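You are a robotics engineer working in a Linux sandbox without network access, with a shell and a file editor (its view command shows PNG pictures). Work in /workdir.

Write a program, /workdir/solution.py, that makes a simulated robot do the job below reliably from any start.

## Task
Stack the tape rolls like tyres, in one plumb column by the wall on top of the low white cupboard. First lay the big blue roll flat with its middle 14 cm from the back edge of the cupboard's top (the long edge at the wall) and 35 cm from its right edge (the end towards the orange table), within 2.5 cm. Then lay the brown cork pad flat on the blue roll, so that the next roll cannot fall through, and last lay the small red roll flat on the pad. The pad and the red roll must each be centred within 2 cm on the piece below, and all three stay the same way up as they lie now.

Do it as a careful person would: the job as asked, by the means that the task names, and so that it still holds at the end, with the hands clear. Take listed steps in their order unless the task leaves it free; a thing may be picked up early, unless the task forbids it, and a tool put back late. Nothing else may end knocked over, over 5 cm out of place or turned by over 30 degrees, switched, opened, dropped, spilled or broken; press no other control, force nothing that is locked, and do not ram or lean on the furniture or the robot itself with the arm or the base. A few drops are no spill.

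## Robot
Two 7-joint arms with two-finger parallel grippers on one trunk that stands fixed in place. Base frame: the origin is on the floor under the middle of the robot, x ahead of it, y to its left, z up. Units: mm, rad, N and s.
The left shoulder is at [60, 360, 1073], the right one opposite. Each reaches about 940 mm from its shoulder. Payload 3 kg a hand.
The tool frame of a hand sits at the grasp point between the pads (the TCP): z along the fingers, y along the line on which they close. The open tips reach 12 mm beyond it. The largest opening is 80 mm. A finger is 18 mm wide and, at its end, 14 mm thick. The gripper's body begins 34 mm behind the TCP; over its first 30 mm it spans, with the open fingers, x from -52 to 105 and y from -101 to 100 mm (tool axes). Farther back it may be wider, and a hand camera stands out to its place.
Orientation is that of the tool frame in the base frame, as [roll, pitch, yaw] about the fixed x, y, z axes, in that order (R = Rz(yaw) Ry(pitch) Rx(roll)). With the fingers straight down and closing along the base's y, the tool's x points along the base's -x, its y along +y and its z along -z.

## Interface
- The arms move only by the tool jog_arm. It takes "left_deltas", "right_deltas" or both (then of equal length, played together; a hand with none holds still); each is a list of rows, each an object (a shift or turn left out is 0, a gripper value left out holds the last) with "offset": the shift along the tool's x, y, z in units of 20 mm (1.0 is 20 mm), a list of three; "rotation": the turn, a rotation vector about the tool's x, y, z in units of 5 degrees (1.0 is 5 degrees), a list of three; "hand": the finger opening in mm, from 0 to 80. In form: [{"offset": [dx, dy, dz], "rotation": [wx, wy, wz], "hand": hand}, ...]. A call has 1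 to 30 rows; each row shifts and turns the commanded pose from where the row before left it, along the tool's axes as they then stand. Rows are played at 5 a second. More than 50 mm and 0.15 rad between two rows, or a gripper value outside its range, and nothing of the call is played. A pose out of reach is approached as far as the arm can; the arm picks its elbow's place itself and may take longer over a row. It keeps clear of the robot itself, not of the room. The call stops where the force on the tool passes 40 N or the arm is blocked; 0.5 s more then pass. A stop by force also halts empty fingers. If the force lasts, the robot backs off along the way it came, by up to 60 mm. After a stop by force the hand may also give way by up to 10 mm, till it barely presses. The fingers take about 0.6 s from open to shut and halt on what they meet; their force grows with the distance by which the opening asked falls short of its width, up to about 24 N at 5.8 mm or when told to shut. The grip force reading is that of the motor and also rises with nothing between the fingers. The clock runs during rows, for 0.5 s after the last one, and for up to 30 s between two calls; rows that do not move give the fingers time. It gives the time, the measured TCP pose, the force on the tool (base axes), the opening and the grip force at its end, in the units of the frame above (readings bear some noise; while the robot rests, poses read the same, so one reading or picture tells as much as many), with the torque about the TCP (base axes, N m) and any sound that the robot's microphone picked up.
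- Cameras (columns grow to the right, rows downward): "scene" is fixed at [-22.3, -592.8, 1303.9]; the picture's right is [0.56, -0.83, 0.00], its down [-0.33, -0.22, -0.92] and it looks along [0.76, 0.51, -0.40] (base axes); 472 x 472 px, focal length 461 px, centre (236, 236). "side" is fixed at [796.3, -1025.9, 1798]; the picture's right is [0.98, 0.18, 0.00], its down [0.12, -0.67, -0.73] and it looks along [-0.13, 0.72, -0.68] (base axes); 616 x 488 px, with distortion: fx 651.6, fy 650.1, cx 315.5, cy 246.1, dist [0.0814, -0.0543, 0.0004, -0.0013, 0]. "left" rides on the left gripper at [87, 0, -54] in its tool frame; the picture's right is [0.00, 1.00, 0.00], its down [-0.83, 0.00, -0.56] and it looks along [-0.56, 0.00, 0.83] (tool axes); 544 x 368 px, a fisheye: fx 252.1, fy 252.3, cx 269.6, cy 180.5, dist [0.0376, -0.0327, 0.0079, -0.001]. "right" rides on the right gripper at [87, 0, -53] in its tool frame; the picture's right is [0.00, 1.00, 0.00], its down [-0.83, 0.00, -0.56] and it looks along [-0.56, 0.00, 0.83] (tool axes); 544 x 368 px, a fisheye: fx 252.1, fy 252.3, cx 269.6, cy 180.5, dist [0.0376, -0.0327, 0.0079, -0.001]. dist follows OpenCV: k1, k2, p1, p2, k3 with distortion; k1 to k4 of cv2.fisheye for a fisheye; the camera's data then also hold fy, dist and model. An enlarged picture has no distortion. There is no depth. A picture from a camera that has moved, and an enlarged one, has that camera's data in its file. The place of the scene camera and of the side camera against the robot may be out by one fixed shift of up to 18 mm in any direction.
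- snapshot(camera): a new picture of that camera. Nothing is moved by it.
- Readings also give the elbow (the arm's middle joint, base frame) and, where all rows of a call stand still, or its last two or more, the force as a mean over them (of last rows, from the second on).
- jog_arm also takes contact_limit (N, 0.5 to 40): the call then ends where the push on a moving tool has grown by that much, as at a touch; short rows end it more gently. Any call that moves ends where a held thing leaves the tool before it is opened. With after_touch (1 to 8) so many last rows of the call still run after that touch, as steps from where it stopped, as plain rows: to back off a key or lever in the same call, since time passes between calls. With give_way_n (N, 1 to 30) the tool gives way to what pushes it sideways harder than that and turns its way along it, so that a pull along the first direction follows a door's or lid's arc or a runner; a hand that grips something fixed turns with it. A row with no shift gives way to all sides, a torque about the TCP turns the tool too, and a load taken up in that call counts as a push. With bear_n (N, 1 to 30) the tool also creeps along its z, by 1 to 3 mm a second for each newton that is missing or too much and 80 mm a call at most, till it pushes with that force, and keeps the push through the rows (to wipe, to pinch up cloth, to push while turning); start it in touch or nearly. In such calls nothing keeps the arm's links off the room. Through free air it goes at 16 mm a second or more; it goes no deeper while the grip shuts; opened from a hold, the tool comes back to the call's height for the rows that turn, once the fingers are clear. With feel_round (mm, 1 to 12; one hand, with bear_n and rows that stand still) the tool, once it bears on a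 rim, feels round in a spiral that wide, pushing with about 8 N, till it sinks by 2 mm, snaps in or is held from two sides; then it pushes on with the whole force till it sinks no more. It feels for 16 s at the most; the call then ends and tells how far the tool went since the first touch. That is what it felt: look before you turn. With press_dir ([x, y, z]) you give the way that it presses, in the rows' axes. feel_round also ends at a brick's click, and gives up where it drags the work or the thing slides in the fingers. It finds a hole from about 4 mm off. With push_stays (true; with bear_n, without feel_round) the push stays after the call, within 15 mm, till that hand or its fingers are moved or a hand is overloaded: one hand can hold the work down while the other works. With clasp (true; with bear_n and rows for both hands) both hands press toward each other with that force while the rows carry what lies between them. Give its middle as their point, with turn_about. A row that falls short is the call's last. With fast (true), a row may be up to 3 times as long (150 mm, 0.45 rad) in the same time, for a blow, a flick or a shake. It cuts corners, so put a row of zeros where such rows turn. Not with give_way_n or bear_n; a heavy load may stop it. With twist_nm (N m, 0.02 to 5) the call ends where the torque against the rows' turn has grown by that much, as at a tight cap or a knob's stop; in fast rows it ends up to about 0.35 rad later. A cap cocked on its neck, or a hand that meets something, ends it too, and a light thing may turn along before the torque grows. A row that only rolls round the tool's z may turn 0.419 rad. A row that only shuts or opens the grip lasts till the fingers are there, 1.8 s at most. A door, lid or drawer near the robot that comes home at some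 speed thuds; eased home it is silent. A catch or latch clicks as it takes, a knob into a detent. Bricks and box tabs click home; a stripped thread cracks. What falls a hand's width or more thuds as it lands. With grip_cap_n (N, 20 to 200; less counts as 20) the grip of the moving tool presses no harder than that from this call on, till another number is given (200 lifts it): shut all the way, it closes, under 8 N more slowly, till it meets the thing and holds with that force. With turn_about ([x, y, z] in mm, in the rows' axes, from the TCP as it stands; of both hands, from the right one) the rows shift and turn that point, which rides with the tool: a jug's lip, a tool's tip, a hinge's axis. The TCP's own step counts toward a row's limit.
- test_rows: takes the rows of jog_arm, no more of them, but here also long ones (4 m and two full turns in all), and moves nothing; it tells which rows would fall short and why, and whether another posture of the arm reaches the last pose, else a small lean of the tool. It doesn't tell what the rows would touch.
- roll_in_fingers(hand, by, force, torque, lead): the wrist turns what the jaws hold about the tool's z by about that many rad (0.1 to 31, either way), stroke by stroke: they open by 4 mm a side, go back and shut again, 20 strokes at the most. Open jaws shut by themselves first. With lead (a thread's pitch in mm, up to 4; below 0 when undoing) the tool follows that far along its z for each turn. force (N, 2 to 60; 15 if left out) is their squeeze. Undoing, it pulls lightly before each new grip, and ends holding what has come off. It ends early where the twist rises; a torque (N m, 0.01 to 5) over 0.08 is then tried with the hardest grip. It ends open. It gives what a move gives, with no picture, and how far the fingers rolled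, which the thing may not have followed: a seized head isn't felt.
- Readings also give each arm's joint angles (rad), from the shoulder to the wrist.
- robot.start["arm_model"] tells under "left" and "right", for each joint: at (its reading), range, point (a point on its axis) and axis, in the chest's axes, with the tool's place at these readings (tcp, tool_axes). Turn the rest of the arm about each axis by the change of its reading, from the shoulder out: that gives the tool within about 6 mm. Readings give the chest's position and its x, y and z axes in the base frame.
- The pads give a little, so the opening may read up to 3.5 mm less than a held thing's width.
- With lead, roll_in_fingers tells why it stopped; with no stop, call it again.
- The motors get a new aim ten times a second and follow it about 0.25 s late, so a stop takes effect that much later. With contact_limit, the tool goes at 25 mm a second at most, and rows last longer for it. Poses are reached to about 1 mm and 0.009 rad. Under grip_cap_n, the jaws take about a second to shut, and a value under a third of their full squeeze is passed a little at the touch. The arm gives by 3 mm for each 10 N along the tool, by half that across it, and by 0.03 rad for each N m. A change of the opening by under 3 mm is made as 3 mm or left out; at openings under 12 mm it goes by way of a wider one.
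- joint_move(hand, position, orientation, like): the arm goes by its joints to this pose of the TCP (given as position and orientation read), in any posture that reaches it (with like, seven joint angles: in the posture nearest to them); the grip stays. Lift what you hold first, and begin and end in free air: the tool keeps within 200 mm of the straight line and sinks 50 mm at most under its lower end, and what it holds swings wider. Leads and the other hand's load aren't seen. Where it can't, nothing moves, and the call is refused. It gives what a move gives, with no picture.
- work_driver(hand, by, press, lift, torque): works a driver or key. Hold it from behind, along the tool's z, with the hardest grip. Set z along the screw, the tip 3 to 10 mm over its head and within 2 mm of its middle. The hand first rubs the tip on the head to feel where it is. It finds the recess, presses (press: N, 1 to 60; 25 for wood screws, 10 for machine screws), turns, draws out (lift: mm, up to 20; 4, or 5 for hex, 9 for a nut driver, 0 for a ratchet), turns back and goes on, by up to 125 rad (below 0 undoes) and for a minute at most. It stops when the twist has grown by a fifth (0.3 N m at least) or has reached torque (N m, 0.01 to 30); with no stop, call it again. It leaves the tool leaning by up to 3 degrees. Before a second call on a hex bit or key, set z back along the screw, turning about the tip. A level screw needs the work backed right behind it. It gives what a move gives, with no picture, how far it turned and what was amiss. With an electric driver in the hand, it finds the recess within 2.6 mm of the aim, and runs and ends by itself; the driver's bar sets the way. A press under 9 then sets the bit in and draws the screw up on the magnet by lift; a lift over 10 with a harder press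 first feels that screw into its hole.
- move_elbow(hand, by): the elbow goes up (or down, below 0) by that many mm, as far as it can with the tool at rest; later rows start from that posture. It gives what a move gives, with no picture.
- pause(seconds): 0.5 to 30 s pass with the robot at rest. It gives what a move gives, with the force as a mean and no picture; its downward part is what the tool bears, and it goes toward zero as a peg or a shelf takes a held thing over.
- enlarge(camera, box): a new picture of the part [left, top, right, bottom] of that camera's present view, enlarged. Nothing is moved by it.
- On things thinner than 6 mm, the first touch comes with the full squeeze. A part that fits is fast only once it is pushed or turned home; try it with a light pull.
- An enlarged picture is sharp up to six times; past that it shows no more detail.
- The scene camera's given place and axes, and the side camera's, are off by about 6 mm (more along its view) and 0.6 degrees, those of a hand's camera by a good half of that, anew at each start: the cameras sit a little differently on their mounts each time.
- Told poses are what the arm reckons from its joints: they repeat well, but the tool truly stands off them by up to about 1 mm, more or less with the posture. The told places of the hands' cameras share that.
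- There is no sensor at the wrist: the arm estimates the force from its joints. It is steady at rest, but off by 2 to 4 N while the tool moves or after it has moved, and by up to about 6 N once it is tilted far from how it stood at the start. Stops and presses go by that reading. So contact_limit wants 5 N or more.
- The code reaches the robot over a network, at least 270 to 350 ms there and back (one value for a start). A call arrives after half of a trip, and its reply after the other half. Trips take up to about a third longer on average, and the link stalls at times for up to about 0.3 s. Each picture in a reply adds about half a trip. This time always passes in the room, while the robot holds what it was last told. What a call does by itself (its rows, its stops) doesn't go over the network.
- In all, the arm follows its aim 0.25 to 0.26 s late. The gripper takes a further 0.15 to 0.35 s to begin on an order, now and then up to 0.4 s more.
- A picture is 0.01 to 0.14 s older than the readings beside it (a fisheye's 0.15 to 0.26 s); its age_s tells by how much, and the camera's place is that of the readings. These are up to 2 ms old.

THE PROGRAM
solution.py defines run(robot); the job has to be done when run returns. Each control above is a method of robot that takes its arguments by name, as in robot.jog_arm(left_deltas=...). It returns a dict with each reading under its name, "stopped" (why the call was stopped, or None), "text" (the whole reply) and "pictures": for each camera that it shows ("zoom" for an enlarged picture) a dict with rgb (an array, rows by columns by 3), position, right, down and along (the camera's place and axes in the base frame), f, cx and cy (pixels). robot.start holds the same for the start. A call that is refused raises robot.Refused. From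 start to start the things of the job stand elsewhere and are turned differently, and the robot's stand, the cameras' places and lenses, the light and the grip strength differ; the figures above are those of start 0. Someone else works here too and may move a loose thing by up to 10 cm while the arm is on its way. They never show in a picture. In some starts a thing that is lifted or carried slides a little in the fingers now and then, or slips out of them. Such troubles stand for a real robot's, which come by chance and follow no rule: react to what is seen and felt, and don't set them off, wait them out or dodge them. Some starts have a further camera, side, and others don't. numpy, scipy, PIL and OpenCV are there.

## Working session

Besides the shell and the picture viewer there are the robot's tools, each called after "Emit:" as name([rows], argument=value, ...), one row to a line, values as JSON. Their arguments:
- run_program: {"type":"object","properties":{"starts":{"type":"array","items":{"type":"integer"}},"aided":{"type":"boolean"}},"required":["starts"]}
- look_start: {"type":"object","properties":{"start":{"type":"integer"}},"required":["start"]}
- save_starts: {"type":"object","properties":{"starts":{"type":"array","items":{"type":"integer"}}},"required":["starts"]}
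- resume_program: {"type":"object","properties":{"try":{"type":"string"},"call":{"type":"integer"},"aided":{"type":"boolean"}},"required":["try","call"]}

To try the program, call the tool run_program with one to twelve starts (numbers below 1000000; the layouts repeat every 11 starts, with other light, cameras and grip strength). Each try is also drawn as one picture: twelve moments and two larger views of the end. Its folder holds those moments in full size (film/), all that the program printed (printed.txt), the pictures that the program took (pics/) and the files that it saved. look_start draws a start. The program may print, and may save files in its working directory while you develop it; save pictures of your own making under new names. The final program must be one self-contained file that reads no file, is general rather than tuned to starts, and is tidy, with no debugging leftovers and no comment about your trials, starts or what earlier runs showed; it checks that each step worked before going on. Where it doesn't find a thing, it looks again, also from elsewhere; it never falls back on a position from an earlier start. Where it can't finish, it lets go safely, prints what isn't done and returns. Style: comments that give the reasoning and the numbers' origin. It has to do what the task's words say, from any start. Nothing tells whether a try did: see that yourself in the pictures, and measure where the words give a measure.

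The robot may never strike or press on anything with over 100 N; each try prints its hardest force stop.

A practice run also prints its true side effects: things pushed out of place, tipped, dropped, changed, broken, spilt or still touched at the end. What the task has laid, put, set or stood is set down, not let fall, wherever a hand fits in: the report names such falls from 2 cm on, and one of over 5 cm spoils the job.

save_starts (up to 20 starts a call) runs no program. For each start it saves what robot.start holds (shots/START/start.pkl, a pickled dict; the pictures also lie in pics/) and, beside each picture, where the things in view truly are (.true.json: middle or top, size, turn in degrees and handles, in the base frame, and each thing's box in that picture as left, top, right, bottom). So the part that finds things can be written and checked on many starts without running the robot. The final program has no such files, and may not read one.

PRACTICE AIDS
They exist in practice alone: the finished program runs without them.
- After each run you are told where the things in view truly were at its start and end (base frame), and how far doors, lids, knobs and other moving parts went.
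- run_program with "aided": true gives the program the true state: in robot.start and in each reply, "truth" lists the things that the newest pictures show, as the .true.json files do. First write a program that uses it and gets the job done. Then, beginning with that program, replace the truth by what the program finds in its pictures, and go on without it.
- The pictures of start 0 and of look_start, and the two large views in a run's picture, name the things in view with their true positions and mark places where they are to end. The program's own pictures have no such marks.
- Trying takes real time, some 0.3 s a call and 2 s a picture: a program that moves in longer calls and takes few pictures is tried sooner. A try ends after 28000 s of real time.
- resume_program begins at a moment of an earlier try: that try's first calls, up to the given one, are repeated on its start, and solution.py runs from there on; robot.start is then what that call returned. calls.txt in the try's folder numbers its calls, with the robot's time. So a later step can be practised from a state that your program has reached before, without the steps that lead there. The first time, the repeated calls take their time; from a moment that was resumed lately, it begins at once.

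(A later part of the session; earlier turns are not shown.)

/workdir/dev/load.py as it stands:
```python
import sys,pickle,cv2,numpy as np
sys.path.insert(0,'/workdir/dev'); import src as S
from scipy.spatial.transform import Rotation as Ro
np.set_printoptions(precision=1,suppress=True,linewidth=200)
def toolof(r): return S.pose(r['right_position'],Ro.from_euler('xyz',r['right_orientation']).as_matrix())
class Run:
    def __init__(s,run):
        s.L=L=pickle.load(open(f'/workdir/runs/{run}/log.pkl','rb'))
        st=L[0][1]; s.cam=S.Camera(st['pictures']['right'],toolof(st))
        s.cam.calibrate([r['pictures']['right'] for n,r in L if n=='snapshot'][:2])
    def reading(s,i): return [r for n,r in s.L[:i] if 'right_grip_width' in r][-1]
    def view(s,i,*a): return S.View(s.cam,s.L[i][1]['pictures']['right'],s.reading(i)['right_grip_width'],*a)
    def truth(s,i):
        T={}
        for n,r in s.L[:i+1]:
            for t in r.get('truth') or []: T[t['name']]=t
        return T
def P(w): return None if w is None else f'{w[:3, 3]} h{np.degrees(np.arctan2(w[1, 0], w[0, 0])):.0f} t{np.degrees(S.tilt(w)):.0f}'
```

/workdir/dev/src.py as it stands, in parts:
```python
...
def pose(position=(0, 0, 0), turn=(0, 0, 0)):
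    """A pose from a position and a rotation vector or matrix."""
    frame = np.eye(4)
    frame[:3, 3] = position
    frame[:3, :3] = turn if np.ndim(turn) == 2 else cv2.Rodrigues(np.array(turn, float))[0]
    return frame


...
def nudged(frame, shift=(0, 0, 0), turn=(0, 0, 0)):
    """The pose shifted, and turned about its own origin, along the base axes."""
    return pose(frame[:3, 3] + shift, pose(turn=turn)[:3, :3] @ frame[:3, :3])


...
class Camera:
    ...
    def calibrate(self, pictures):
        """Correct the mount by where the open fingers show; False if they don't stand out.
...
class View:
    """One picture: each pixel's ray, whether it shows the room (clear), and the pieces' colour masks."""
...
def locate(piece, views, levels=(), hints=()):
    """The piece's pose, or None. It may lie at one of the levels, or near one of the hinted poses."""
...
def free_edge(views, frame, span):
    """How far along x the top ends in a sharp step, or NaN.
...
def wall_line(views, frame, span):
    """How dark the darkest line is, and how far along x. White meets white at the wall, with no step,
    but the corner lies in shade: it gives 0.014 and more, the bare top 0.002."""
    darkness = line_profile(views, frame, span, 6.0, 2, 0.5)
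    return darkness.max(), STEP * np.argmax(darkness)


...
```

Emit:
run_program(starts=[66,67,68,69,70,71,72,73,74,75,76,77])

```text
start 66: the program ran to its end; ended at 140 s after 80 calls; force stops 0; side effects: none; picture: runs/015_start66/film.png
truly, at the start (base frame, mm): masking tape middle [651.0, -256.0, 812.0], turned 92.0 degrees; cupboard top top [748.0, -60.0, 800.0], turned -90.0 degrees; cork pad middle [679.0, -129.0, 809.0], turned 161.0 degrees; insulating tape middle [634.0, 15.0, 809.0], turned -59.0 degrees; square plywood template middle [675.0, 164.0, 802.0], turned -97.0 degrees; rubber stamp middle [848.0, -380.0, 839.0], turned -90.0 degrees; top left parts cabinet drawer middle [851.0, -645.0, 1008.0], slid to 0.0 (shut 0.0, open 125.0); second left parts cabinet drawer middle [851.0, -645.0, 935.0], slid to 0.0 (shut 0.0, open 125.0); third left parts cabinet drawer middle [851.0, -645.0, 862.0], slid to 0.0 (shut 0.0, open 125.0); blue paper square middle [660.0, -690.0, 760.0], its own corners [[583.0, -598.0, 760.0], [568.0, -767.0, 761.0], [737.0, -782.0, 761.0], [752.0, -613.0, 760.0]], 100% lying open; chequered paper square middle [455.0, -695.0, 760.0], its own corners [[364.0, -616.0, 761.0], [376.0, -786.0, 760.0], [546.0, -774.0, 760.0], [534.0, -604.0, 760.0]], 100% lying open
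truly, at the end (base frame, mm): masking tape middle [808.0, -113.0, 812.0], turned 92.0 degrees; cupboard top top [748.0, -60.0, 800.0], turned -90.0 degrees; cork pad middle [808.0, -114.0, 834.0], turned 161.0 degrees; insulating tape middle [809.0, -114.0, 852.0], turned -47.0 degrees; rubber stamp middle [848.0, -380.0, 839.0], turned -90.0 degrees; top left parts cabinet drawer middle [851.0, -645.0, 1008.0], slid to 0.0 (shut 0.0, open 125.0); second left parts cabinet drawer middle [851.0, -645.0, 935.0], slid to 0.0 (shut 0.0, open 125.0)
truly, parts that move: top left parts cabinet drawer slides from 0 (shut) to 125 (open) mm: 0 at the start, 0 to 0 on the way, 0 at the end; second left parts cabinet drawer slides from 0 (shut) to 125 (open) mm: 0 at the start, 0 to 0 on the way, 0 at the end; third left parts cabinet drawer slides from 0 (shut) to 125 (open) mm: 0 at the start, 0 to 0 on the way, 0 at the end; bottom left parts cabinet drawer slides from 0 (shut) to 125 (open) mm: 0 at the start, 0 to 0 on the way, 0 at the end; right cupboard door turns from 0 (shut) to 108 (open) degrees: 0 at the start, 0 to 0 on the way, 0 at the end; left cupboard door turns from 0 (shut) to 108 (open) degrees: 0 at the start, 0 to 0 on the way, 0 at the end
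Done: the blue roll, the cork pad and the red roll stand in one column.
steps: ['blue', 'cork', 'red']

start 67: the program ran to its end; ended at 142 s after 77 calls; force stops 0; side effects: none; picture: runs/015_start67/film.png
truly, at the start (base frame, mm): masking tape middle [334.0, -367.0, 812.0], turned -16.0 degrees; cupboard top top [448.0, -60.0, 800.0], turned -90.0 degrees; cork pad middle [352.0, -86.0, 809.0], turned 95.0 degrees; insulating tape middle [449.0, -238.0, 809.0], turned 153.0 degrees; top left parts cabinet drawer middle [551.0, -645.0, 1008.0], slid to 0.0 (shut 0.0, open 125.0); second left parts cabinet drawer middle [551.0, -645.0, 935.0], slid to 0.0 (shut 0.0, open 125.0); third left parts cabinet drawer middle [551.0, -645.0, 862.0], slid to 0.0 (shut 0.0, open 125.0); top second parts cabinet drawer middle [551.0, -742.0, 1008.0], slid to 0.0 (shut 0.0, open 125.0); second second parts cabinet drawer middle [551.0, -742.0, 935.0], slid to 0.0 (shut 0.0, open 125.0); rubber stamp middle [548.0, -380.0, 839.0], turned -90.0 degrees; third second parts cabinet drawer middle [551.0, -742.0, 862.0], slid to 0.0 (shut 0.0, open 125.0); bottom left parts cabinet drawer middle [551.0, -645.0, 789.0], slid to 0.0 (shut 0.0, open 125.0); blue paper square middle [360.0, -690.0, 760.0], its own corners [[283.0, -598.0, 760.0], [268.0, -767.0, 761.0], [437.0, -782.0, 761.0], [452.0, -613.0, 760.0]], 100% lying open; square plywood template middle [375.0, 84.0, 802.0], turned -97.0 degrees; top third parts cabinet drawer middle [551.0, -839.0, 1008.0], slid to 0.0 (shut 0.0, open 125.0); second third parts cabinet drawer middle [551.0, -839.0, 935.0], slid to 0.0 (shut 0.0, open 125.0)
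truly, at the end (base frame, mm): masking tape middle [508.0, -107.0, 812.0], turned -39.0 degrees; cupboard top top [448.0, -60.0, 800.0], turned -90.0 degrees; cork pad middle [511.0, -108.0, 834.0], turned 95.0 degrees; insulating tape middle [512.0, -108.0, 852.0], turned 153.0 degrees; rubber stamp middle [548.0, -380.0, 839.0], turned -90.0 degrees; top left parts cabinet drawer middle [551.0, -645.0, 1008.0], slid to 0.0 (shut 0.0, open 125.0); second left parts cabinet drawer middle [551.0, -645.0, 935.0], slid to 0.0 (shut 0.0, open 125.0)
truly, parts that move: top left parts cabinet drawer slides from 0 (shut) to 125 (open) mm: 0 at the start, 0 to 0 on the way, 0 at the end; second left parts cabinet drawer slides from 0 (shut) to 125 (open) mm: 0 at the start, 0 to 0 on the way, 0 at the end; third left parts cabinet drawer slides from 0 (shut) to 125 (open) mm: 0 at the start, 0 to 0 on the way, 0 at the end; top second parts cabinet drawer slides from 0 (shut) to 125 (open) mm: 0 at the start, 0 to 0 on the way, 0 at the end; second second parts cabinet drawer slides from 0 (shut) to 125 (open) mm: 0 at the start, 0 to 0 on the way, 0 at the end; third second parts cabinet drawer slides from 0 (shut) to 125 (open) mm: 0 at the start, 0 to 0 on the way, 0 at the end; bottom left parts cabinet drawer slides from 0 (shut) to 125 (open) mm: 0 at the start, 0 to 0 on the way, 0 at the end; top third parts cabinet drawer slides from 0 (shut) to 125 (open) mm: 0 at the start, 0 to 0 on the way, 0 at the end
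Done: the blue roll, the cork pad and the red roll stand in one column.
steps: ['blue', 'cork', 'red']

start 68: the program ran to its end; ended at 144 s after 83 calls; force stops 0; side effects: none; picture: runs/015_start68/film.png
truly, at the start (base frame, mm): masking tape middle [516.0, -364.0, 812.0], turned 176.0 degrees; cupboard top top [648.0, -60.0, 800.0], turned -90.0 degrees; cork pad middle [582.0, -68.0, 809.0], turned 178.0 degrees; insulating tape middle [664.0, -261.0, 809.0], turned -3.0 degrees; square plywood template middle [575.0, 96.0, 802.0], turned -97.0 degrees; top left parts cabinet drawer middle [751.0, -645.0, 1008.0], slid to 0.0 (shut 0.0, open 125.0); rubber stamp middle [748.0, -380.0, 839.0], turned -90.0 degrees; second left parts cabinet drawer middle [751.0, -645.0, 935.0], slid to 0.0 (shut 0.0, open 125.0); third left parts cabinet drawer middle [751.0, -645.0, 862.0], slid to 0.0 (shut 0.0, open 125.0); top second parts cabinet drawer middle [751.0, -742.0, 1008.0], slid to 0.0 (shut 0.0, open 125.0); blue paper square middle [560.0, -690.0, 760.0], its own corners [[483.0, -598.0, 760.0], [468.0, -767.0, 761.0], [637.0, -782.0, 761.0], [652.0, -613.0, 760.0]], 100% lying open; second second parts cabinet drawer middle [751.0, -742.0, 935.0], slid to 0.0 (shut 0.0, open 125.0); bottom left parts cabinet drawer middle [751.0, -645.0, 789.0], slid to 0.0 (shut 0.0, open 125.0); third second parts cabinet drawer middle [751.0, -742.0, 862.0], slid to 0.0 (shut 0.0, open 125.0); chequered paper square middle [355.0, -695.0, 760.0], its own corners [[264.0, -616.0, 761.0], [276.0, -786.0, 760.0], [446.0, -774.0, 760.0], [434.0, -604.0, 760.0]], 100% lying open
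truly, at the end (base frame, mm): masking tape middle [701.0, -111.0, 812.0], turned 175.0 degrees; cupboard top top [648.0, -60.0, 800.0], turned -90.0 degrees; cork pad middle [701.0, -111.0, 834.0], turned 178.0 degrees; insulating tape middle [701.0, -111.0, 852.0], turned -3.0 degrees; rubber stamp middle [748.0, -380.0, 839.0], turned -90.0 degrees; top left parts cabinet drawer middle [751.0, -645.0, 1008.0], slid to 0.0 (shut 0.0, open 125.0); second left parts cabinet drawer middle [751.0, -645.0, 935.0], slid to 0.0 (shut 0.0, open 125.0)
truly, parts that move: top left parts cabinet drawer slides from 0 (shut) to 125 (open) mm: 0 at the start, 0 to 0 on the way, 0 at the end; second left parts cabinet drawer slides from 0 (shut) to 125 (open) mm: 0 at the start, 0 to 0 on the way, 0 at the end; third left parts cabinet drawer slides from 0 (shut) to 125 (open) mm: 0 at the start, 0 to 0 on the way, 0 at the end; top second parts cabinet drawer slides from 0 (shut) to 125 (open) mm: 0 at the start, 0 to 0 on the way, 0 at the end; second second parts cabinet drawer slides from 0 (shut) to 125 (open) mm: 0 at the start, 0 to 0 on the way, 0 at the end; bottom left parts cabinet drawer slides from 0 (shut) to 125 (open) mm: 0 at the start, 0 to 0 on the way, 0 at the end; third second parts cabinet drawer slides from 0 (shut) to 125 (open) mm: 0 at the start, 0 to 0 on the way, 0 at the end; bottom second parts cabinet drawer slides from 0 (shut) to 125 (open) mm: 0 at the start, 0 to 0 on the way, 0 at the end
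Done: the blue roll, the cork pad and the red roll stand in one column.
steps: ['blue', 'cork', 'red']

start 69: the program ran to its end; ended at 151 s after 80 calls; force stops 0; side effects: none; picture: runs/015_start69/film.png
truly, at the start (base frame, mm): masking tape middle [368.0, -418.0, 812.0], turned -90.0 degrees; cupboard top top [448.0, -60.0, 800.0], turned -90.0 degrees; cork pad middle [415.0, -289.0, 809.0], turned 24.0 degrees; insulating tape middle [330.0, -171.0, 809.0], turned 127.0 degrees; top left parts cabinet drawer middle [551.0, -644.0, 1008.0], slid to 0.0 (shut 0.0, open 125.0); rubber stamp middle [548.0, -380.0, 839.0], turned -90.0 degrees; second left parts cabinet drawer middle [551.0, -644.0, 935.0], slid to 0.0 (shut 0.0, open 125.0); third left parts cabinet drawer middle [551.0, -644.0, 862.0], slid to 0.0 (shut 0.0, open 125.0); top second parts cabinet drawer middle [551.0, -741.0, 1008.0], slid to 0.0 (shut 0.0, open 125.0); square plywood template middle [375.0, 57.0, 802.0], turned -97.0 degrees; second second parts cabinet drawer middle [551.0, -741.0, 935.0], slid to 0.0 (shut 0.0, open 125.0); bottom left parts cabinet drawer middle [551.0, -644.0, 789.0], slid to 0.0 (shut 0.0, open 125.0); blue paper square middle [360.0, -690.0, 760.0], its own corners [[283.0, -598.0, 760.0], [268.0, -767.0, 761.0], [437.0, -782.0, 761.0], [452.0, -613.0, 760.0]], 100% lying open; third second parts cabinet drawer middle [551.0, -741.0, 862.0], slid to 0.0 (shut 0.0, open 125.0); bottom second parts cabinet drawer middle [551.0, -741.0, 789.0], slid to 0.0 (shut 0.0, open 125.0); top third parts cabinet drawer middle [551.0, -838.0, 1008.0], slid to 0.0 (shut 0.0, open 125.0)
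truly, at the end (base frame, mm): masking tape middle [509.0, -109.0, 812.0], turned -113.0 degrees; cupboard top top [448.0, -60.0, 800.0], turned -90.0 degrees; cork pad middle [508.0, -109.0, 834.0], turned 24.0 degrees; insulating tape middle [509.0, -110.0, 852.0], turned 127.0 degrees; rubber stamp middle [548.0, -380.0, 839.0], turned -90.0 degrees; top left parts cabinet drawer middle [551.0, -644.0, 1008.0], slid to 0.0 (shut 0.0, open 125.0); second left parts cabinet drawer middle [551.0, -644.0, 935.0], slid to 0.0 (shut 0.0, open 125.0)
truly, parts that move: top left parts cabinet drawer slides from 0 (shut) to 125 (open) mm: 0 at the start, 0 to 0 on the way, 0 at the end; second left parts cabinet drawer slides from 0 (shut) to 125 (open) mm: 0 at the start, 0 to 0 on the way, 0 at the end; third left parts cabinet drawer slides from 0 (shut) to 125 (open) mm: 0 at the start, 0 to 0 on the way, 0 at the end; top second parts cabinet drawer slides from 0 (shut) to 125 (open) mm: 0 at the start, 0 to 0 on the way, 0 at the end; second second parts cabinet drawer slides from 0 (shut) to 125 (open) mm: 0 at the start, 0 to 0 on the way, 0 at the end; bottom left parts cabinet drawer slides from 0 (shut) to 125 (open) mm: 0 at the start, 0 to 0 on the way, 0 at the end; third second parts cabinet drawer slides from 0 (shut) to 125 (open) mm: 0 at the start, 0 to 0 on the way, 0 at the end; bottom second parts cabinet drawer slides from 0 (shut) to 125 (open) mm: 0 at the start, 0 to 0 on the way, 0 at the end
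Done: the blue roll, the cork pad and the red roll stand in one column.
steps: ['blue', 'cork', 'red']

start 70: the program ran to its end; ended at 150 s after 86 calls; force stops 0; side effects: none; picture: runs/015_start70/film.png
truly, at the start (base frame, mm): masking tape middle [375.0, -392.0, 812.0], turned -4.0 degrees; cupboard top top [448.0, -110.0, 800.0], turned -90.0 degrees; cork pad middle [389.0, -257.0, 809.0], turned -76.0 degrees; insulating tape middle [362.0, -94.0, 809.0], turned -54.0 degrees; top left parts cabinet drawer middle [551.0, -694.0, 1008.0], slid to 0.0 (shut 0.0, open 125.0); square plywood template middle [375.0, 72.0, 802.0], turned -97.0 degrees; second left parts cabinet drawer middle [551.0, -694.0, 935.0], slid to 0.0 (shut 0.0, open 125.0); rubber stamp middle [548.0, -430.0, 839.0], turned -90.0 degrees; third left parts cabinet drawer middle [551.0, -694.0, 862.0], slid to 0.0 (shut 0.0, open 125.0); top second parts cabinet drawer middle [551.0, -792.0, 1008.0], slid to 0.0 (shut 0.0, open 125.0); blue paper square middle [360.0, -740.0, 760.0], its own corners [[283.0, -648.0, 760.0], [268.0, -817.0, 761.0], [437.0, -832.0, 761.0], [452.0, -663.0, 760.0]], 100% lying open; second second parts cabinet drawer middle [551.0, -792.0, 935.0], slid to 0.0 (shut 0.0, open 125.0); bottom left parts cabinet drawer middle [551.0, -694.0, 789.0], slid to 0.0 (shut 0.0, open 125.0); third second parts cabinet drawer middle [551.0, -792.0, 862.0], slid to 0.0 (shut 0.0, open 125.0); chequered paper square middle [155.0, -745.0, 760.0], its own corners [[64.0, -666.0, 761.0], [76.0, -836.0, 760.0], [246.0, -824.0, 760.0], [234.0, -654.0, 760.0]], 100% lying open; bottom second parts cabinet drawer middle [551.0, -792.0,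 789.0], slid to 0.0 (shut 0.0, open 125.0)
truly, at the end (base frame, mm): masking tape middle [508.0, -162.0, 812.0], turned -5.0 degrees; cupboard top top [448.0, -110.0, 800.0], turned -90.0 degrees; cork pad middle [508.0, -162.0, 834.0], turned -99.0 degrees; insulating tape middle [508.0, -161.0, 852.0], turned -54.0 degrees; rubber stamp middle [548.0, -430.0, 839.0], turned -90.0 degrees; top left parts cabinet drawer middle [551.0, -694.0, 1008.0], slid to 0.0 (shut 0.0, open 125.0); second left parts cabinet drawer middle [551.0, -694.0, 935.0], slid to 0.0 (shut 0.0, open 125.0)
truly, parts that move: top left parts cabinet drawer slides from 0 (shut) to 125 (open) mm: 0 at the start, 0 to 0 on the way, 0 at the end; second left parts cabinet drawer slides from 0 (shut) to 125 (open) mm: 0 at the start, 0 to 0 on the way, 0 at the end; third left parts cabinet drawer slides from 0 (shut) to 125 (open) mm: 0 at the start, 0 to 0 on the way, 0 at the end; top second parts cabinet drawer slides from 0 (shut) to 125 (open) mm: 0 at the start, 0 to 0 on the way, 0 at the end; second second parts cabinet drawer slides from 0 (shut) to 125 (open) mm: 0 at the start, 0 to 0 on the way, 0 at the end; bottom left parts cabinet drawer slides from 0 (shut) to 125 (open) mm: 0 at the start, 0 to 0 on the way, 0 at the end; third second parts cabinet drawer slides from 0 (shut) to 125 (open) mm: 0 at the start, 0 to 0 on the way, 0 at the end; bottom second parts cabinet drawer slides from 0 (shut) to 125 (open) mm: 0 at the start, 0 to 0 on the way, 0 at the end
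Done: the blue roll, the cork pad and the red roll stand in one column.
steps: ['blue', 'cork', 'red']

start 71: the program ran to its end; ended at 146 s after 81 calls; force stops 0; side effects: none; picture: runs/015_start71/film.png
truly, at the start (base frame, mm): masking tape middle [514.0, -139.0, 812.0], turned 1.0 degrees; cupboard top top [448.0, -60.0, 800.0], turned -90.0 degrees; cork pad middle [345.0, -64.0, 809.0], turned -114.0 degrees; insulating tape middle [450.0, 71.0, 809.0], turned 97.0 degrees; rubber stamp middle [548.0, -380.0, 839.0], turned -90.0 degrees; top left parts cabinet drawer middle [551.0, -645.0, 1008.0], slid to 0.0 (shut 0.0, open 125.0); second left parts cabinet drawer middle [551.0, -645.0, 935.0], slid to 0.0 (shut 0.0, open 125.0); third left parts cabinet drawer middle [551.0, -645.0, 862.0], slid to 0.0 (shut 0.0, open 125.0); square plywood template middle [343.0, 235.0, 802.0], turned -97.0 degrees; bottom left parts cabinet drawer middle [551.0, -645.0, 789.0], slid to 0.0 (shut 0.0, open 125.0); top second parts cabinet drawer middle [551.0, -742.0, 1008.0], slid to 0.0 (shut 0.0, open 125.0); second second parts cabinet drawer middle [551.0, -742.0, 935.0], slid to 0.0 (shut 0.0, open 125.0); third second parts cabinet drawer middle [551.0, -742.0, 862.0], slid to 0.0 (shut 0.0, open 125.0); bottom second parts cabinet drawer middle [551.0, -742.0, 789.0], slid to 0.0 (shut 0.0, open 125.0)
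truly, at the end (base frame, mm): masking tape middle [504.0, -110.0, 812.0], turned 0.0 degrees; cupboard top top [448.0, -60.0, 800.0], turned -90.0 degrees; cork pad middle [504.0, -111.0, 834.0], turned -137.0 degrees; insulating tape middle [505.0, -110.0, 852.0], turned 98.0 degrees; rubber stamp middle [548.0, -380.0, 839.0], turned -90.0 degrees; top left parts cabinet drawer middle [551.0, -645.0, 1008.0], slid to 0.0 (shut 0.0, open 125.0); second left parts cabinet drawer middle [551.0, -645.0, 935.0], slid to 0.0 (shut 0.0, open 125.0)
truly, parts that move: top left parts cabinet drawer slides from 0 (shut) to 125 (open) mm: 0 at the start, 0 to 0 on the way, 0 at the end; second left parts cabinet drawer slides from 0 (shut) to 125 (open) mm: 0 at the start, 0 to 0 on the way, 0 at the end; third left parts cabinet drawer slides from 0 (shut) to 125 (open) mm: 0 at the start, 0 to 0 on the way, 0 at the end; bottom left parts cabinet drawer slides from 0 (shut) to 125 (open) mm: 0 at the start, 0 to 0 on the way, 0 at the end; top second parts cabinet drawer slides from 0 (shut) to 125 (open) mm: 0 at the start, 0 to 0 on the way, 0 at the end; second second parts cabinet drawer slides from 0 (shut) to 125 (open) mm: 0 at the start, 0 to 0 on the way, 0 at the end; third second parts cabinet drawer slides from 0 (shut) to 125 (open) mm: 0 at the start, 0 to 0 on the way, 0 at the end; bottom second parts cabinet drawer slides from 0 (shut) to 125 (open) mm: 0 at the start, 0 to 0 on the way, 0 at the end
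Done: the blue roll, the cork pad and the red roll stand in one column.
steps: ['blue', 'cork', 'red']

start 72: the program ran to its end; ended at 146 s after 80 calls; force stops 0; side effects: none; picture: runs/015_start72/film.png
truly, at the start (base frame, mm): masking tape middle [400.0, -342.0, 812.0], turned 90.0 degrees; cupboard top top [498.0, -60.0, 800.0], turned -90.0 degrees; cork pad middle [436.0, -167.0, 809.0], turned 118.0 degrees; insulating tape middle [360.0, -55.0, 809.0], turned -72.0 degrees; rubber stamp middle [598.0, -380.0, 839.0], turned -90.0 degrees; top left parts cabinet drawer middle [601.0, -644.0, 1008.0], slid to 0.0 (shut 0.0, open 125.0); second left parts cabinet drawer middle [601.0, -644.0, 935.0], slid to 0.0 (shut 0.0, open 125.0); third left parts cabinet drawer middle [601.0, -644.0, 862.0], slid to 0.0 (shut 0.0, open 125.0); square plywood template middle [425.0, 174.0, 802.0], turned -97.0 degrees; top second parts cabinet drawer middle [601.0, -741.0, 1008.0], slid to 0.0 (shut 0.0, open 125.0); bottom left parts cabinet drawer middle [601.0, -644.0, 789.0], slid to 0.0 (shut 0.0, open 125.0); blue paper square middle [410.0, -690.0, 760.0], its own corners [[333.0, -598.0, 760.0], [318.0, -767.0, 761.0], [487.0, -782.0, 761.0], [502.0, -613.0, 760.0]], 100% lying open; second second parts cabinet drawer middle [601.0, -741.0, 935.0], slid to 0.0 (shut 0.0, open 125.0); third second parts cabinet drawer middle [601.0, -741.0, 862.0], slid to 0.0 (shut 0.0, open 125.0); chequered paper square middle [205.0, -695.0, 760.0], its own corners [[114.0, -616.0, 761.0], [126.0, -786.0, 760.0], [296.0, -774.0, 760.0], [284.0, -604.0, 760.0]], 100% lying open; bottom second parts cabinet drawer middle [601.0, -741.0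, 789.0], slid to 0.0 (shut 0.0, open 125.0)
truly, at the end (base frame, mm): masking tape middle [555.0, -114.0, 812.0], turned 89.0 degrees; cupboard top top [498.0, -60.0, 800.0], turned -90.0 degrees; cork pad middle [556.0, -115.0, 834.0], turned 140.0 degrees; insulating tape middle [558.0, -116.0, 852.0], turned -72.0 degrees; rubber stamp middle [598.0, -380.0, 839.0], turned -90.0 degrees; top left parts cabinet drawer middle [601.0, -644.0, 1008.0], slid to 0.0 (shut 0.0, open 125.0); second left parts cabinet drawer middle [601.0, -644.0, 935.0], slid to 0.0 (shut 0.0, open 125.0)
truly, parts that move: top left parts cabinet drawer slides from 0 (shut) to 125 (open) mm: 0 at the start, 0 to 0 on the way, 0 at the end; second left parts cabinet drawer slides from 0 (shut) to 125 (open) mm: 0 at the start, 0 to 0 on the way, 0 at the end; third left parts cabinet drawer slides from 0 (shut) to 125 (open) mm: 0 at the start, 0 to 0 on the way, 0 at the end; top second parts cabinet drawer slides from 0 (shut) to 125 (open) mm: 0 at the start, 0 to 0 on the way, 0 at the end; bottom left parts cabinet drawer slides from 0 (shut) to 125 (open) mm: 0 at the start, 0 to 0 on the way, 0 at the end; second second parts cabinet drawer slides from 0 (shut) to 125 (open) mm: 0 at the start, 0 to 0 on the way, 0 at the end; third second parts cabinet drawer slides from 0 (shut) to 125 (open) mm: 0 at the start, 0 to 0 on the way, 0 at the end; bottom second parts cabinet drawer slides from 0 (shut) to 125 (open) mm: 0 at the start, 0 to 0 on the way, 0 at the end
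Done: the blue roll, the cork pad and the red roll stand in one column.
steps: ['blue', 'cork', 'red']

start 73: the program ran to its end; ended at 154 s after 81 calls; force stops 0; side effects: none; picture: runs/015_start73/film.png
truly, at the start (base frame, mm): masking tape middle [477.0, -228.0, 812.0], turned -8.0 degrees; cupboard top top [448.0, -110.0, 800.0], turned -90.0 degrees; cork pad middle [370.0, -54.0, 809.0], turned 92.0 degrees; insulating tape middle [357.0, 44.0, 809.0], turned -21.0 degrees; rubber stamp middle [548.0, -430.0, 839.0], turned -90.0 degrees; square plywood template middle [342.0, 185.0, 802.0], turned -97.0 degrees; top left parts cabinet drawer middle [551.0, -694.0, 1008.0], slid to 0.0 (shut 0.0, open 125.0); second left parts cabinet drawer middle [551.0, -694.0, 935.0], slid to 0.0 (shut 0.0, open 125.0); third left parts cabinet drawer middle [551.0, -694.0, 862.0], slid to 0.0 (shut 0.0, open 125.0)
truly, at the end (base frame, mm): masking tape middle [509.0, -159.0, 812.0], turned -12.0 degrees; cupboard top top [448.0, -110.0, 800.0], turned -90.0 degrees; cork pad middle [508.0, -159.0, 834.0], turned 92.0 degrees; insulating tape middle [508.0, -159.0, 852.0], turned -44.0 degrees; rubber stamp middle [548.0, -430.0, 839.0], turned -90.0 degrees; top left parts cabinet drawer middle [551.0, -694.0, 1008.0], slid to 0.0 (shut 0.0, open 125.0); second left parts cabinet drawer middle [551.0, -694.0, 935.0], slid to 0.0 (shut 0.0, open 125.0)
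truly, parts that move: top left parts cabinet drawer slides from 0 (shut) to 125 (open) mm: 0 at the start, 0 to 0 on the way, 0 at the end; second left parts cabinet drawer slides from 0 (shut) to 125 (open) mm: 0 at the start, 0 to 0 on the way, 0 at the end; third left parts cabinet drawer slides from 0 (shut) to 125 (open) mm: 0 at the start, 0 to 0 on the way, 0 at the end; bottom left parts cabinet drawer slides from 0 (shut) to 125 (open) mm: 0 at the start, 0 to 0 on the way, 0 at the end; left cupboard door turns from 0 (shut) to 108 (open) degrees: 0 at the start, 0 to 0 on the way, 0 at the end
Done: the blue roll, the cork pad and the red roll stand in one column.
steps: ['blue', 'cork', 'red']

start 74: the program ran to its end; ended at 40 s after 13 calls; force stops 0; side effects: none; picture: runs/015_start74/film.png
truly, at the start (base frame, mm): masking tape middle [346.0, -351.0, 812.0], turned -88.0 degrees; cupboard top top [448.0, -60.0, 800.0], turned -90.0 degrees; cork pad middle [519.0, -239.0, 809.0], turned -76.0 degrees; insulating tape middle [328.0, -148.0, 809.0], turned -131.0 degrees; square plywood template middle [375.0, 130.0, 802.0], turned -97.0 degrees; top left parts cabinet drawer middle [551.0, -644.0, 1008.0], slid to 0.0 (shut 0.0, open 125.0); rubber stamp middle [548.0, -380.0, 839.0], turned -90.0 degrees; second left parts cabinet drawer middle [551.0, -644.0, 935.0], slid to 0.0 (shut 0.0, open 125.0); third left parts cabinet drawer middle [551.0, -644.0, 862.0], slid to 0.0 (shut 0.0, open 125.0); top second parts cabinet drawer middle [551.0, -741.0, 1008.0], slid to 0.0 (shut 0.0, open 125.0); second second parts cabinet drawer middle [551.0, -741.0, 935.0], slid to 0.0 (shut 0.0, open 125.0); blue paper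 square middle [360.0, -690.0, 760.0], its own corners [[283.0, -598.0, 760.0], [268.0, -767.0, 761.0], [437.0, -782.0, 761.0], [452.0, -613.0, 760.0]], 100% lying open; bottom left parts cabinet drawer middle [551.0, -644.0, 789.0], slid to 0.0 (shut 0.0, open 125.0)
truly, at the end (base frame, mm): masking tape middle [346.0, -351.0, 812.0], turned -88.0 degrees; cupboard top top [448.0, -60.0, 800.0], turned -90.0 degrees; cork pad middle [519.0, -239.0, 809.0], turned -76.0 degrees; insulating tape middle [328.0, -148.0, 809.0], turned -131.0 degrees
truly, parts that move: top left parts cabinet drawer slides from 0 (shut) to 125 (open) mm: 0 at the start, 0 to 0 on the way, 0 at the end; second left parts cabinet drawer slides from 0 (shut) to 125 (open) mm: 0 at the start, 0 to 0 on the way, 0 at the end; third left parts cabinet drawer slides from 0 (shut) to 125 (open) mm: 0 at the start, 0 to 0 on the way, 0 at the end; top second parts cabinet drawer slides from 0 (shut) to 125 (open) mm: 0 at the start, 0 to 0 on the way, 0 at the end; second second parts cabinet drawer slides from 0 (shut) to 125 (open) mm: 0 at the start, 0 to 0 on the way, 0 at the end; bottom left parts cabinet drawer slides from 0 (shut) to 125 (open) mm: 0 at the start, 0 to 0 on the way, 0 at the end; top third parts cabinet drawer slides from 0 (shut) to 125 (open) mm: 0 at the start, 0 to 0 on the way, 0 at the end
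Stopped: the blue roll or the edges of the cupboard's top are not to be seen. Not in place: blue roll, cork pad, red roll.
steps: []

start 75: the program ran to its end; ended at 155 s after 86 calls; force stops 0; side effects: none; picture: runs/015_start75/film.png
truly, at the start (base frame, mm): masking tape middle [483.0, -464.0, 812.0], turned 89.0 degrees; cupboard top top [498.0, -110.0, 800.0], turned -90.0 degrees; cork pad middle [422.0, -317.0, 809.0], turned -108.0 degrees; insulating tape middle [408.0, -114.0, 809.0], turned -170.0 degrees; top left parts cabinet drawer middle [601.0, -695.0, 1008.0], slid to 0.0 (shut 0.0, open 125.0); second left parts cabinet drawer middle [601.0, -695.0, 935.0], slid to 0.0 (shut 0.0, open 125.0); square plywood template middle [425.0, 23.0, 802.0], turned -97.0 degrees; third left parts cabinet drawer middle [601.0, -695.0, 862.0], slid to 0.0 (shut 0.0, open 125.0); top second parts cabinet drawer middle [601.0, -792.0, 1008.0], slid to 0.0 (shut 0.0, open 125.0); rubber stamp middle [598.0, -430.0, 839.0], turned -90.0 degrees; second second parts cabinet drawer middle [601.0, -792.0, 935.0], slid to 0.0 (shut 0.0, open 125.0); blue paper square middle [410.0, -740.0, 760.0], its own corners [[333.0, -648.0, 760.0], [318.0, -817.0, 761.0], [487.0, -832.0, 761.0], [502.0, -663.0, 760.0]], 100% lying open; bottom left parts cabinet drawer middle [601.0, -695.0, 789.0], slid to 0.0 (shut 0.0, open 125.0); third second parts cabinet drawer middle [601.0, -792.0, 862.0], slid to 0.0 (shut 0.0, open 125.0); chequered paper square middle [205.0, -745.0, 760.0], its own corners [[114.0, -666.0, 761.0], [126.0, -836.0, 760.0], [296.0, -824.0, 760.0], [284.0, -654.0, 760.0]], 100% lying open; top third parts cabinet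 drawer middle [601.0, -889.0, 1008.0], slid to 0.0 (shut 0.0, open 125.0)
truly, at the end (base frame, mm): masking tape middle [560.0, -163.0, 812.0], turned 88.0 degrees; cupboard top top [498.0, -110.0, 800.0], turned -90.0 degrees; cork pad middle [560.0, -165.0, 834.0], turned -153.0 degrees; insulating tape middle [561.0, -165.0, 852.0], turned 167.0 degrees; rubber stamp middle [598.0, -430.0, 839.0], turned -90.0 degrees; top left parts cabinet drawer middle [601.0, -695.0, 1008.0], slid to 0.0 (shut 0.0, open 125.0); second left parts cabinet drawer middle [601.0, -695.0, 935.0], slid to 0.0 (shut 0.0, open 125.0)
truly, parts that move: top left parts cabinet drawer slides from 0 (shut) to 125 (open) mm: 0 at the start, 0 to 0 on the way, 0 at the end; second left parts cabinet drawer slides from 0 (shut) to 125 (open) mm: 0 at the start, 0 to 0 on the way, 0 at the end; third left parts cabinet drawer slides from 0 (shut) to 125 (open) mm: 0 at the start, 0 to 0 on the way, 0 at the end; top second parts cabinet drawer slides from 0 (shut) to 125 (open) mm: 0 at the start, 0 to 0 on the way, 0 at the end; second second parts cabinet drawer slides from 0 (shut) to 125 (open) mm: 0 at the start, 0 to 0 on the way, 0 at the end; bottom left parts cabinet drawer slides from 0 (shut) to 125 (open) mm: 0 at the start, 0 to 0 on the way, 0 at the end; third second parts cabinet drawer slides from 0 (shut) to 125 (open) mm: 0 at the start, 0 to 0 on the way, 0 at the end; top third parts cabinet drawer slides from 0 (shut) to 125 (open) mm: 0 at the start, 0 to 0 on the way, 0 at the end
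Done: the blue roll, the cork pad and the red roll stand in one column.
steps: ['blue', 'cork', 'red']

start 76: the program ran to its end; ended at 145 s after 80 calls; force stops 0; side effects: none; picture: runs/015_start76/film.png
truly, at the start (base frame, mm): masking tape middle [444.0, -246.0, 812.0], turned -20.0 degrees; cupboard top top [448.0, -60.0, 800.0], turned -90.0 degrees; cork pad middle [322.0, -240.0, 809.0], turned 95.0 degrees; insulating tape middle [372.0, -107.0, 809.0], turned -17.0 degrees; square plywood template middle [375.0, 111.0, 802.0], turned -97.0 degrees; rubber stamp middle [548.0, -380.0, 839.0], turned -90.0 degrees; top left parts cabinet drawer middle [551.0, -644.0, 1008.0], slid to 0.0 (shut 0.0, open 125.0); second left parts cabinet drawer middle [551.0, -644.0, 935.0], slid to 0.0 (shut 0.0, open 125.0); third left parts cabinet drawer middle [551.0, -644.0, 862.0], slid to 0.0 (shut 0.0, open 125.0); top second parts cabinet drawer middle [551.0, -741.0, 1008.0], slid to 0.0 (shut 0.0, open 125.0); second second parts cabinet drawer middle [551.0, -741.0, 935.0], slid to 0.0 (shut 0.0, open 125.0); bottom left parts cabinet drawer middle [551.0, -644.0, 789.0], slid to 0.0 (shut 0.0, open 125.0)
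truly, at the end (base frame, mm): masking tape middle [509.0, -110.0, 812.0], turned -20.0 degrees; cupboard top top [448.0, -60.0, 800.0], turned -90.0 degrees; cork pad middle [508.0, -110.0, 834.0], turned 94.0 degrees; insulating tape middle [509.0, -110.0, 852.0], turned -17.0 degrees; rubber stamp middle [548.0, -380.0, 839.0], turned -90.0 degrees; top left parts cabinet drawer middle [551.0, -644.0, 1008.0], slid to 0.0 (shut 0.0, open 125.0); second left parts cabinet drawer middle [551.0, -644.0, 935.0], slid to 0.0 (shut 0.0, open 125.0)
truly, parts that move: top left parts cabinet drawer slides from 0 (shut) to 125 (open) mm: 0 at the start, 0 to 0 on the way, 0 at the end; second left parts cabinet drawer slides from 0 (shut) to 125 (open) mm: 0 at the start, 0 to 0 on the way, 0 at the end; third left parts cabinet drawer slides from 0 (shut) to 125 (open) mm: 0 at the start, 0 to 0 on the way, 0 at the end; top second parts cabinet drawer slides from 0 (shut) to 125 (open) mm: 0 at the start, 0 to 0 on the way, 0 at the end; second second parts cabinet drawer slides from 0 (shut) to 125 (open) mm: 0 at the start, 0 to 0 on the way, 0 at the end; bottom left parts cabinet drawer slides from 0 (shut) to 125 (open) mm: 0 at the start, 0 to 0 on the way, 0 at the end; right cupboard door turns from 0 (shut) to 108 (open) degrees: 0 at the start, 0 to 0 on the way, 0 at the end
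Done: the blue roll, the cork pad and the red roll stand in one column.
steps: ['blue', 'cork', 'red']

start 77: the program ran to its end; ended at 136 s after 78 calls; force stops 0; side effects: none; picture: runs/015_start77/film.png
truly, at the start (base frame, mm): masking tape middle [651.0, -256.0, 812.0], turned 92.0 degrees; cupboard top top [748.0, -60.0, 800.0], turned -90.0 degrees; cork pad middle [679.0, -129.0, 809.0], turned 161.0 degrees; insulating tape middle [634.0, 15.0, 809.0], turned -59.0 degrees; square plywood template middle [675.0, 164.0, 802.0], turned -97.0 degrees; rubber stamp middle [848.0, -380.0, 839.0], turned -90.0 degrees; chequered paper square middle [455.0, -695.0, 760.0], its own corners [[364.0, -616.0, 761.0], [376.0, -786.0, 760.0], [546.0, -774.0, 760.0], [534.0, -604.0, 760.0]], 100% lying open
truly, at the end (base frame, mm): masking tape middle [811.0, -109.0, 812.0], turned 90.0 degrees; cupboard top top [748.0, -60.0, 800.0], turned -90.0 degrees; cork pad middle [812.0, -109.0, 834.0], turned 161.0 degrees; insulating tape middle [813.0, -109.0, 852.0], turned -54.0 degrees; rubber stamp middle [848.0, -380.0, 839.0], turned -90.0 degrees; top left parts cabinet drawer middle [851.0, -644.0, 1008.0], slid to 0.0 (shut 0.0, open 125.0); second left parts cabinet drawer middle [851.0, -644.0, 935.0], slid to 0.0 (shut 0.0, open 125.0)
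truly, parts that move: top left parts cabinet drawer slides from 0 (shut) to 125 (open) mm: 0 at the start, 0 to 0 on the way, 0 at the end; second left parts cabinet drawer slides from 0 (shut) to 125 (open) mm: 0 at the start, 0 to 0 on the way, 0 at the end; third left parts cabinet drawer slides from 0 (shut) to 125 (open) mm: 0 at the start, 0 to 0 on the way, 0 at the end; bottom left parts cabinet drawer slides from 0 (shut) to 125 (open) mm: 0 at the start, 0 to 0 on the way, 0 at the end; right cupboard door turns from 0 (shut) to 108 (open) degrees: 0 at the start, 0 to 0 on the way, 0 at the end; left cupboard door turns from 0 (shut) to 108 (open) degrees: 0 at the start, 0 to 0 on the way, 0 at the end
Done: the blue roll, the cork pad and the red roll stand in one column.
steps: ['blue', 'cork', 'red']
```

```bash
cd /workdir; cat runs/015_start74/trace.txt | cut -c1-120; python3 - <<'E'
import sys; sys.path.insert(0,'dev')
from load import *
r=Run('015_start74'); idx=[i for i,(n,_) in enumerate(r.L) if n=='snapshot']
pics=[r.L[i][1]['pictures']['right'] for i in idx]
print('calib',[r.cam.calibrate(pics[:k]) for k in range(2,6)])
V=[S.View(r.cam,p,80) for p in pics]
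for k in range(2,6):
    b=S.locate(S.BLUE,V[:k]); print(k,P(b))
im=[p['rgb'] for p in pics[:4]]
cv2.imwrite('/tmp/a.png',cv2.cvtColor(np.vstack([np.hstack(im[:2]),np.hstack(im[2:])]),cv2.COLOR_RGB2BGR))
E
```

```text
      1 joint_move 0 t 2.3 [332.1, -425.6, 1099.3] F [0.3, -1.1, 0.2] w 80.0 q3 -0.047 
      2 jog_arm 2 t 3.5 [332.1, -425.7, 1099.3] F [0.5, -1.1, 0.2] w 80.0 q3 -0.047 
      3 jog_arm 4 t 5.1 [369.4, -330.1, 1219.8] F [-0.2, -2.0, -1.3] w 80.0 q3 0.127 
      4 snapshot
      5 jog_arm 7 t 7.9 [369.7, -80.0, 1220.2] F [0.2, -2.7, -1.5] w 80.0 q3 0.524 
      6 snapshot
      7 jog_arm 5 t 11.8 [470.0, -200.5, 1259.7] F [-1.4, -0.7, -0.5] w 80.0 q3 0.349 
      8 snapshot
    locate cork pad 0.84
      9 jog_arm 9 t 18.3 [369.5, -521.1, 1249.7] F [-0.2, 0.1, -1.0] w 80.0 q3 -0.115 
      10 snapshot
    locate cork pad 0.87
      11 jog_arm 14 t 27.7 [370.5, 20.3, 1249.8] F [-1.1, -3.3, -1.7] w 80.0 q3 0.81 
      12 snapshot
    locate cork pad 0.89
    locate red roll 0.93
      13 jog_arm 4 t 39.9 [370.2, 19.5, 1279.7] F [-0.7, -1.2, -2.7] w 80.0 q3 0.81 
calib [True, True, True, True]
2 [ 342.6 -352.1  814.4] h-0 t0
3 [ 342.7 -352.6  814.1] h-0 t0
4 [ 342.9 -352.9  813.3] h-0 t0
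5 [ 342.8 -352.9  812.8] h-0 t0
```

View /tmp/a.png

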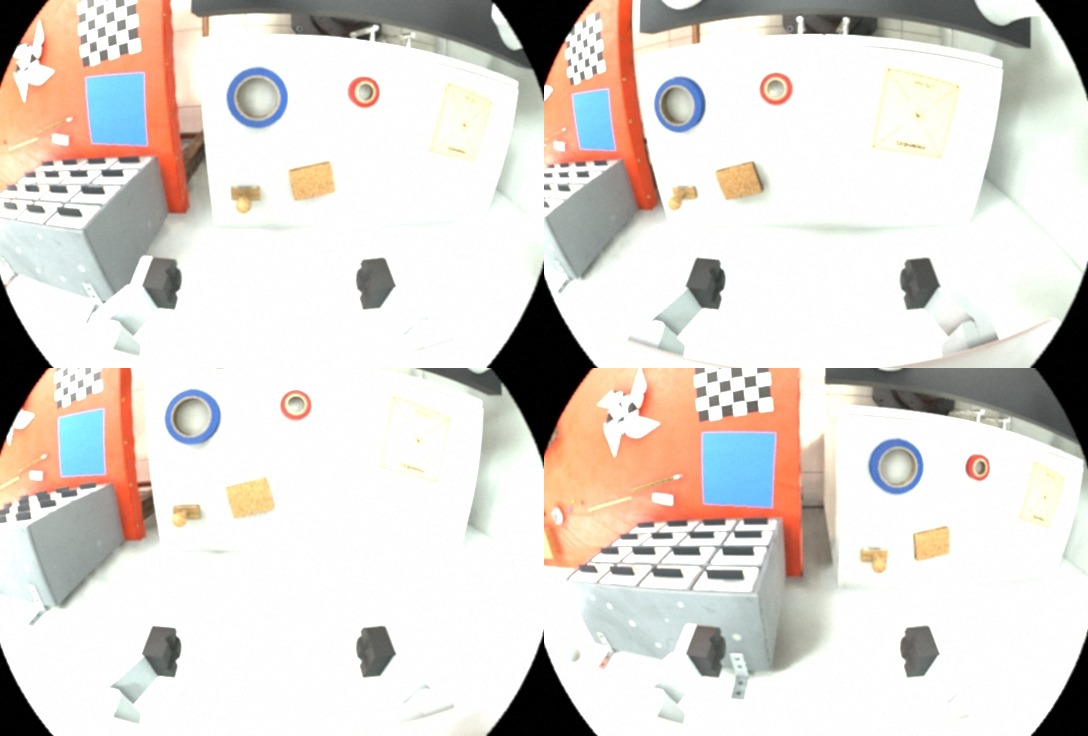

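```bash
cd /workdir; python3 - <<'E'
import sys,glob; sys.path.insert(0,'dev')
from load import *
np.set_printoptions(precision=3)
r=Run('015_start74'); idx=[i for i,(n,_) in enumerate(r.L) if n=='snapshot']
pics=[r.L[i][1]['pictures']['right'] for i in idx]
V=[S.View(r.cam,p,80) for p in pics]
fr=S.pose((398,-246,800))
for k,(v,p) in enumerate(zip(V,pics)):
    rgb=p['rgb'].astype(np.float32); out=[]
    for name,im in (('max',rgb.max(2)),('min',rgb.min(2)),('mean',rgb.mean(2))):
        v.value=cv2.GaussianBlur(im,(0,0),0.7)/255
        d,x=S.wall_line([v],fr,(-190,560)); out.append((name,round(d,4),x+398))
    print(k,np.median(rgb[v.clear],axis=0),np.mean(rgb[v.clear].min(1)>=250).round(2),out,'left',S.free_edge([v],S.nudged(fr,turn=np.pi/2*S.UP),(-230,80)),'right',S.free_edge([v],S.nudged(fr,turn=-np.pi/2*S.UP),(-80,230)),'front',S.free_edge([v],S.nudged(fr,turn=np.pi*S.UP),(-250,200)))
rows=[]
for d in sorted(glob.glob('runs/01[35]_start*'))+sorted(glob.glob('runs/009_start*')):
    L=pickle.load(open(d+'/log.pkl','rb')); ps=[x['pictures']['right']['rgb'] for n,x in L if n=='snapshot']
    rows.append((d[-7:],[int(np.median(p[60:250,150:400].mean(2))) for p in [L[0][1]['pictures']['right']['rgb']]+ps[:5]]))
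print(sorted(rows,key=lambda r:r[1][1]))
E
```

```text
0 [254. 254. 253.] 0.55 [('max', np.float64(0.0009), np.float64(646.0)), ('min', np.float64(0.006), np.float64(644.0)), ('mean', np.float64(0.0038), np.float64(644.0))] left nan right 218.0 front 174.0
1 [254. 254. 253.] 0.6 [('max', np.float64(0.0012), np.float64(644.0)), ('min', np.float64(0.0095), np.float64(644.0)), ('mean', np.float64(0.0065), np.float64(644.0))] left 586.0 right 222.0 front 210.0
2 [255. 254. 254.] 0.74 [('max', np.float64(0.0002), np.float64(490.0)), ('min', np.float64(0.0005), np.float64(646.0)), ('mean', np.float64(0.0004), np.float64(548.0))] left 586.0 right nan front nan
3 [254. 246. 245.] 0.45 [('max', np.float64(0.0004), np.float64(644.0)), ('min', np.float64(0.0036), np.float64(646.0)), ('mean', np.float64(0.0024), np.float64(644.0))] left nan right 230.0 front 176.0
4 [254. 254. 254.] 0.67 [('max', np.float64(0.001), np.float64(644.0)), ('min', np.float64(0.0037), np.float64(642.0)), ('mean', np.float64(0.0023), np.float64(642.0))] left 586.0 right 220.0 front 218.0
[('start57', [122, 104, 125, 130, 142, 93]), ('start68', [90, 113, 134, 149, 137, 100]), ('start66', [150, 123, 125, 154, 147, 126]), ('start77', [161, 124, 136, 165, 177, 157]), ('start55', [160, 130, 136, 165, 153, 158]), ('start65', [116, 135, 128, 142, 132, 121]), ('start67', [97, 143, 152, 122, 139, 102]), ('start73', [154, 146, 133, 137, 150, 128]), ('start69', [101, 147, 155, 177, 150, 91]), ('start56', [106, 155, 165, 160, 156, 122]), ('start64', [106, 160, 136, 154, 144, 141]), ('start76', [144, 160, 155, 147, 142, 146]), ('start60', [161, 161, 151, 161, 158, 132]), ('start51', [172, 163, 168, 168, 163, 120]), ('start70', [113, 164, 175, 181, 155, 148]), ('start75', [100, 164, 154, 165, 151, 123]), ('start58', [134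, 169, 188, 185, 169, 106]), ('start62', [168, 170, 157, 137, 162, 141]), ('start72', [119, 173, 163, 182, 170, 162]), ('start61', [120, 180, 168, 180, 162, 144]), ('start63', [163, 201, 196, 190, 196, 162]), ('start59', [115, 203, 151, 164, 171, 175]), ('start71', [200, 205, 202, 203, 207, 183]), ('start74', [206, 253, 254, 254, 208, 254])]
```

Emit:
save_starts(starts=[200,201,202,203,204,205,206,207,208,209,210,211,212,213,214,215,216,217,218,219])

```text
shots/200: start.pkl, pics/000_scene.true.json, pics/000_right.true.json, pics/000_left.true.json, pics/000_side.true.json
shots/201: start.pkl, pics/000_scene.true.json, pics/000_right.true.json, pics/000_left.true.json, pics/000_side.true.json
shots/202: start.pkl, pics/000_scene.true.json, pics/000_right.true.json, pics/000_left.true.json, pics/000_side.true.json
shots/203: start.pkl, pics/000_scene.true.json, pics/000_right.true.json, pics/000_left.true.json, pics/000_side.true.json
shots/204: start.pkl, pics/000_scene.true.json, pics/000_right.true.json, pics/000_left.true.json, pics/000_side.true.json
shots/205: start.pkl, pics/000_scene.true.json, pics/000_right.true.json, pics/000_left.true.json, pics/000_side.true.json
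shots/206: start.pkl, pics/000_scene.true.json, pics/000_right.true.json, pics/000_left.true.json, pics/000_side.true.json
shots/207: start.pkl, pics/000_scene.true.json, pics/000_right.true.json, pics/000_left.true.json, pics/000_side.true.json
shots/208: start.pkl, pics/000_scene.true.json, pics/000_right.true.json, pics/000_left.true.json, pics/000_side.true.json
shots/209: start.pkl, pics/000_scene.true.json, pics/000_right.true.json, pics/000_left.true.json, pics/000_side.true.json
shots/210: start.pkl, pics/000_scene.true.json, pics/000_right.true.json, pics/000_left.true.json, pics/000_side.true.json
shots/211: start.pkl, pics/000_scene.true.json, pics/000_right.true.json, pics/000_left.true.json, pics/000_side.true.json
shots/212: start.pkl, pics/000_scene.true.json, pics/000_right.true.json, pics/000_left.true.json, pics/000_side.true.json
shots/213: start.pkl, pics/000_scene.true.json, pics/000_right.true.json, pics/000_left.true.json, pics/000_side.true.json
shots/214: start.pkl, pics/000_scene.true.json, pics/000_right.true.json, pics/000_left.true.json, pics/000_side.true.json
shots/215: start.pkl, pics/000_scene.true.json, pics/000_right.true.json, pics/000_left.true.json, pics/000_side.true.json
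shots/216: start.pkl, pics/000_scene.true.json, pics/000_right.true.json, pics/000_left.true.json, pics/000_side.true.json
shots/217: start.pkl, pics/000_scene.true.json, pics/000_right.true.json, pics/000_left.true.json, pics/000_side.true.json
shots/218: start.pkl, pics/000_scene.true.json, pics/000_right.true.json, pics/000_left.true.json, pics/000_side.true.json
shots/219: start.pkl, pics/000_scene.true.json, pics/000_right.true.json, pics/000_left.true.json, pics/000_side.true.json
```

```bash
cd /workdir; python3 - <<'E'
import pickle,cv2,numpy as np
L=pickle.load(open('runs/015_start74/log.pkl','rb')); ps=L[0][1]['pictures']; print(ps.keys())
ims=[cv2.resize(p['rgb'],(int(p['rgb'].shape[1]*300/p['rgb'].shape[0]),300),interpolation=cv2.INTER_AREA) for p in ps.values()]
cv2.imwrite('/tmp/a.png',cv2.cvtColor(np.hstack(ims),cv2.COLOR_RGB2BGR))
E
```

```text
dict_keys(['scene', 'right', 'left', 'side'])
```

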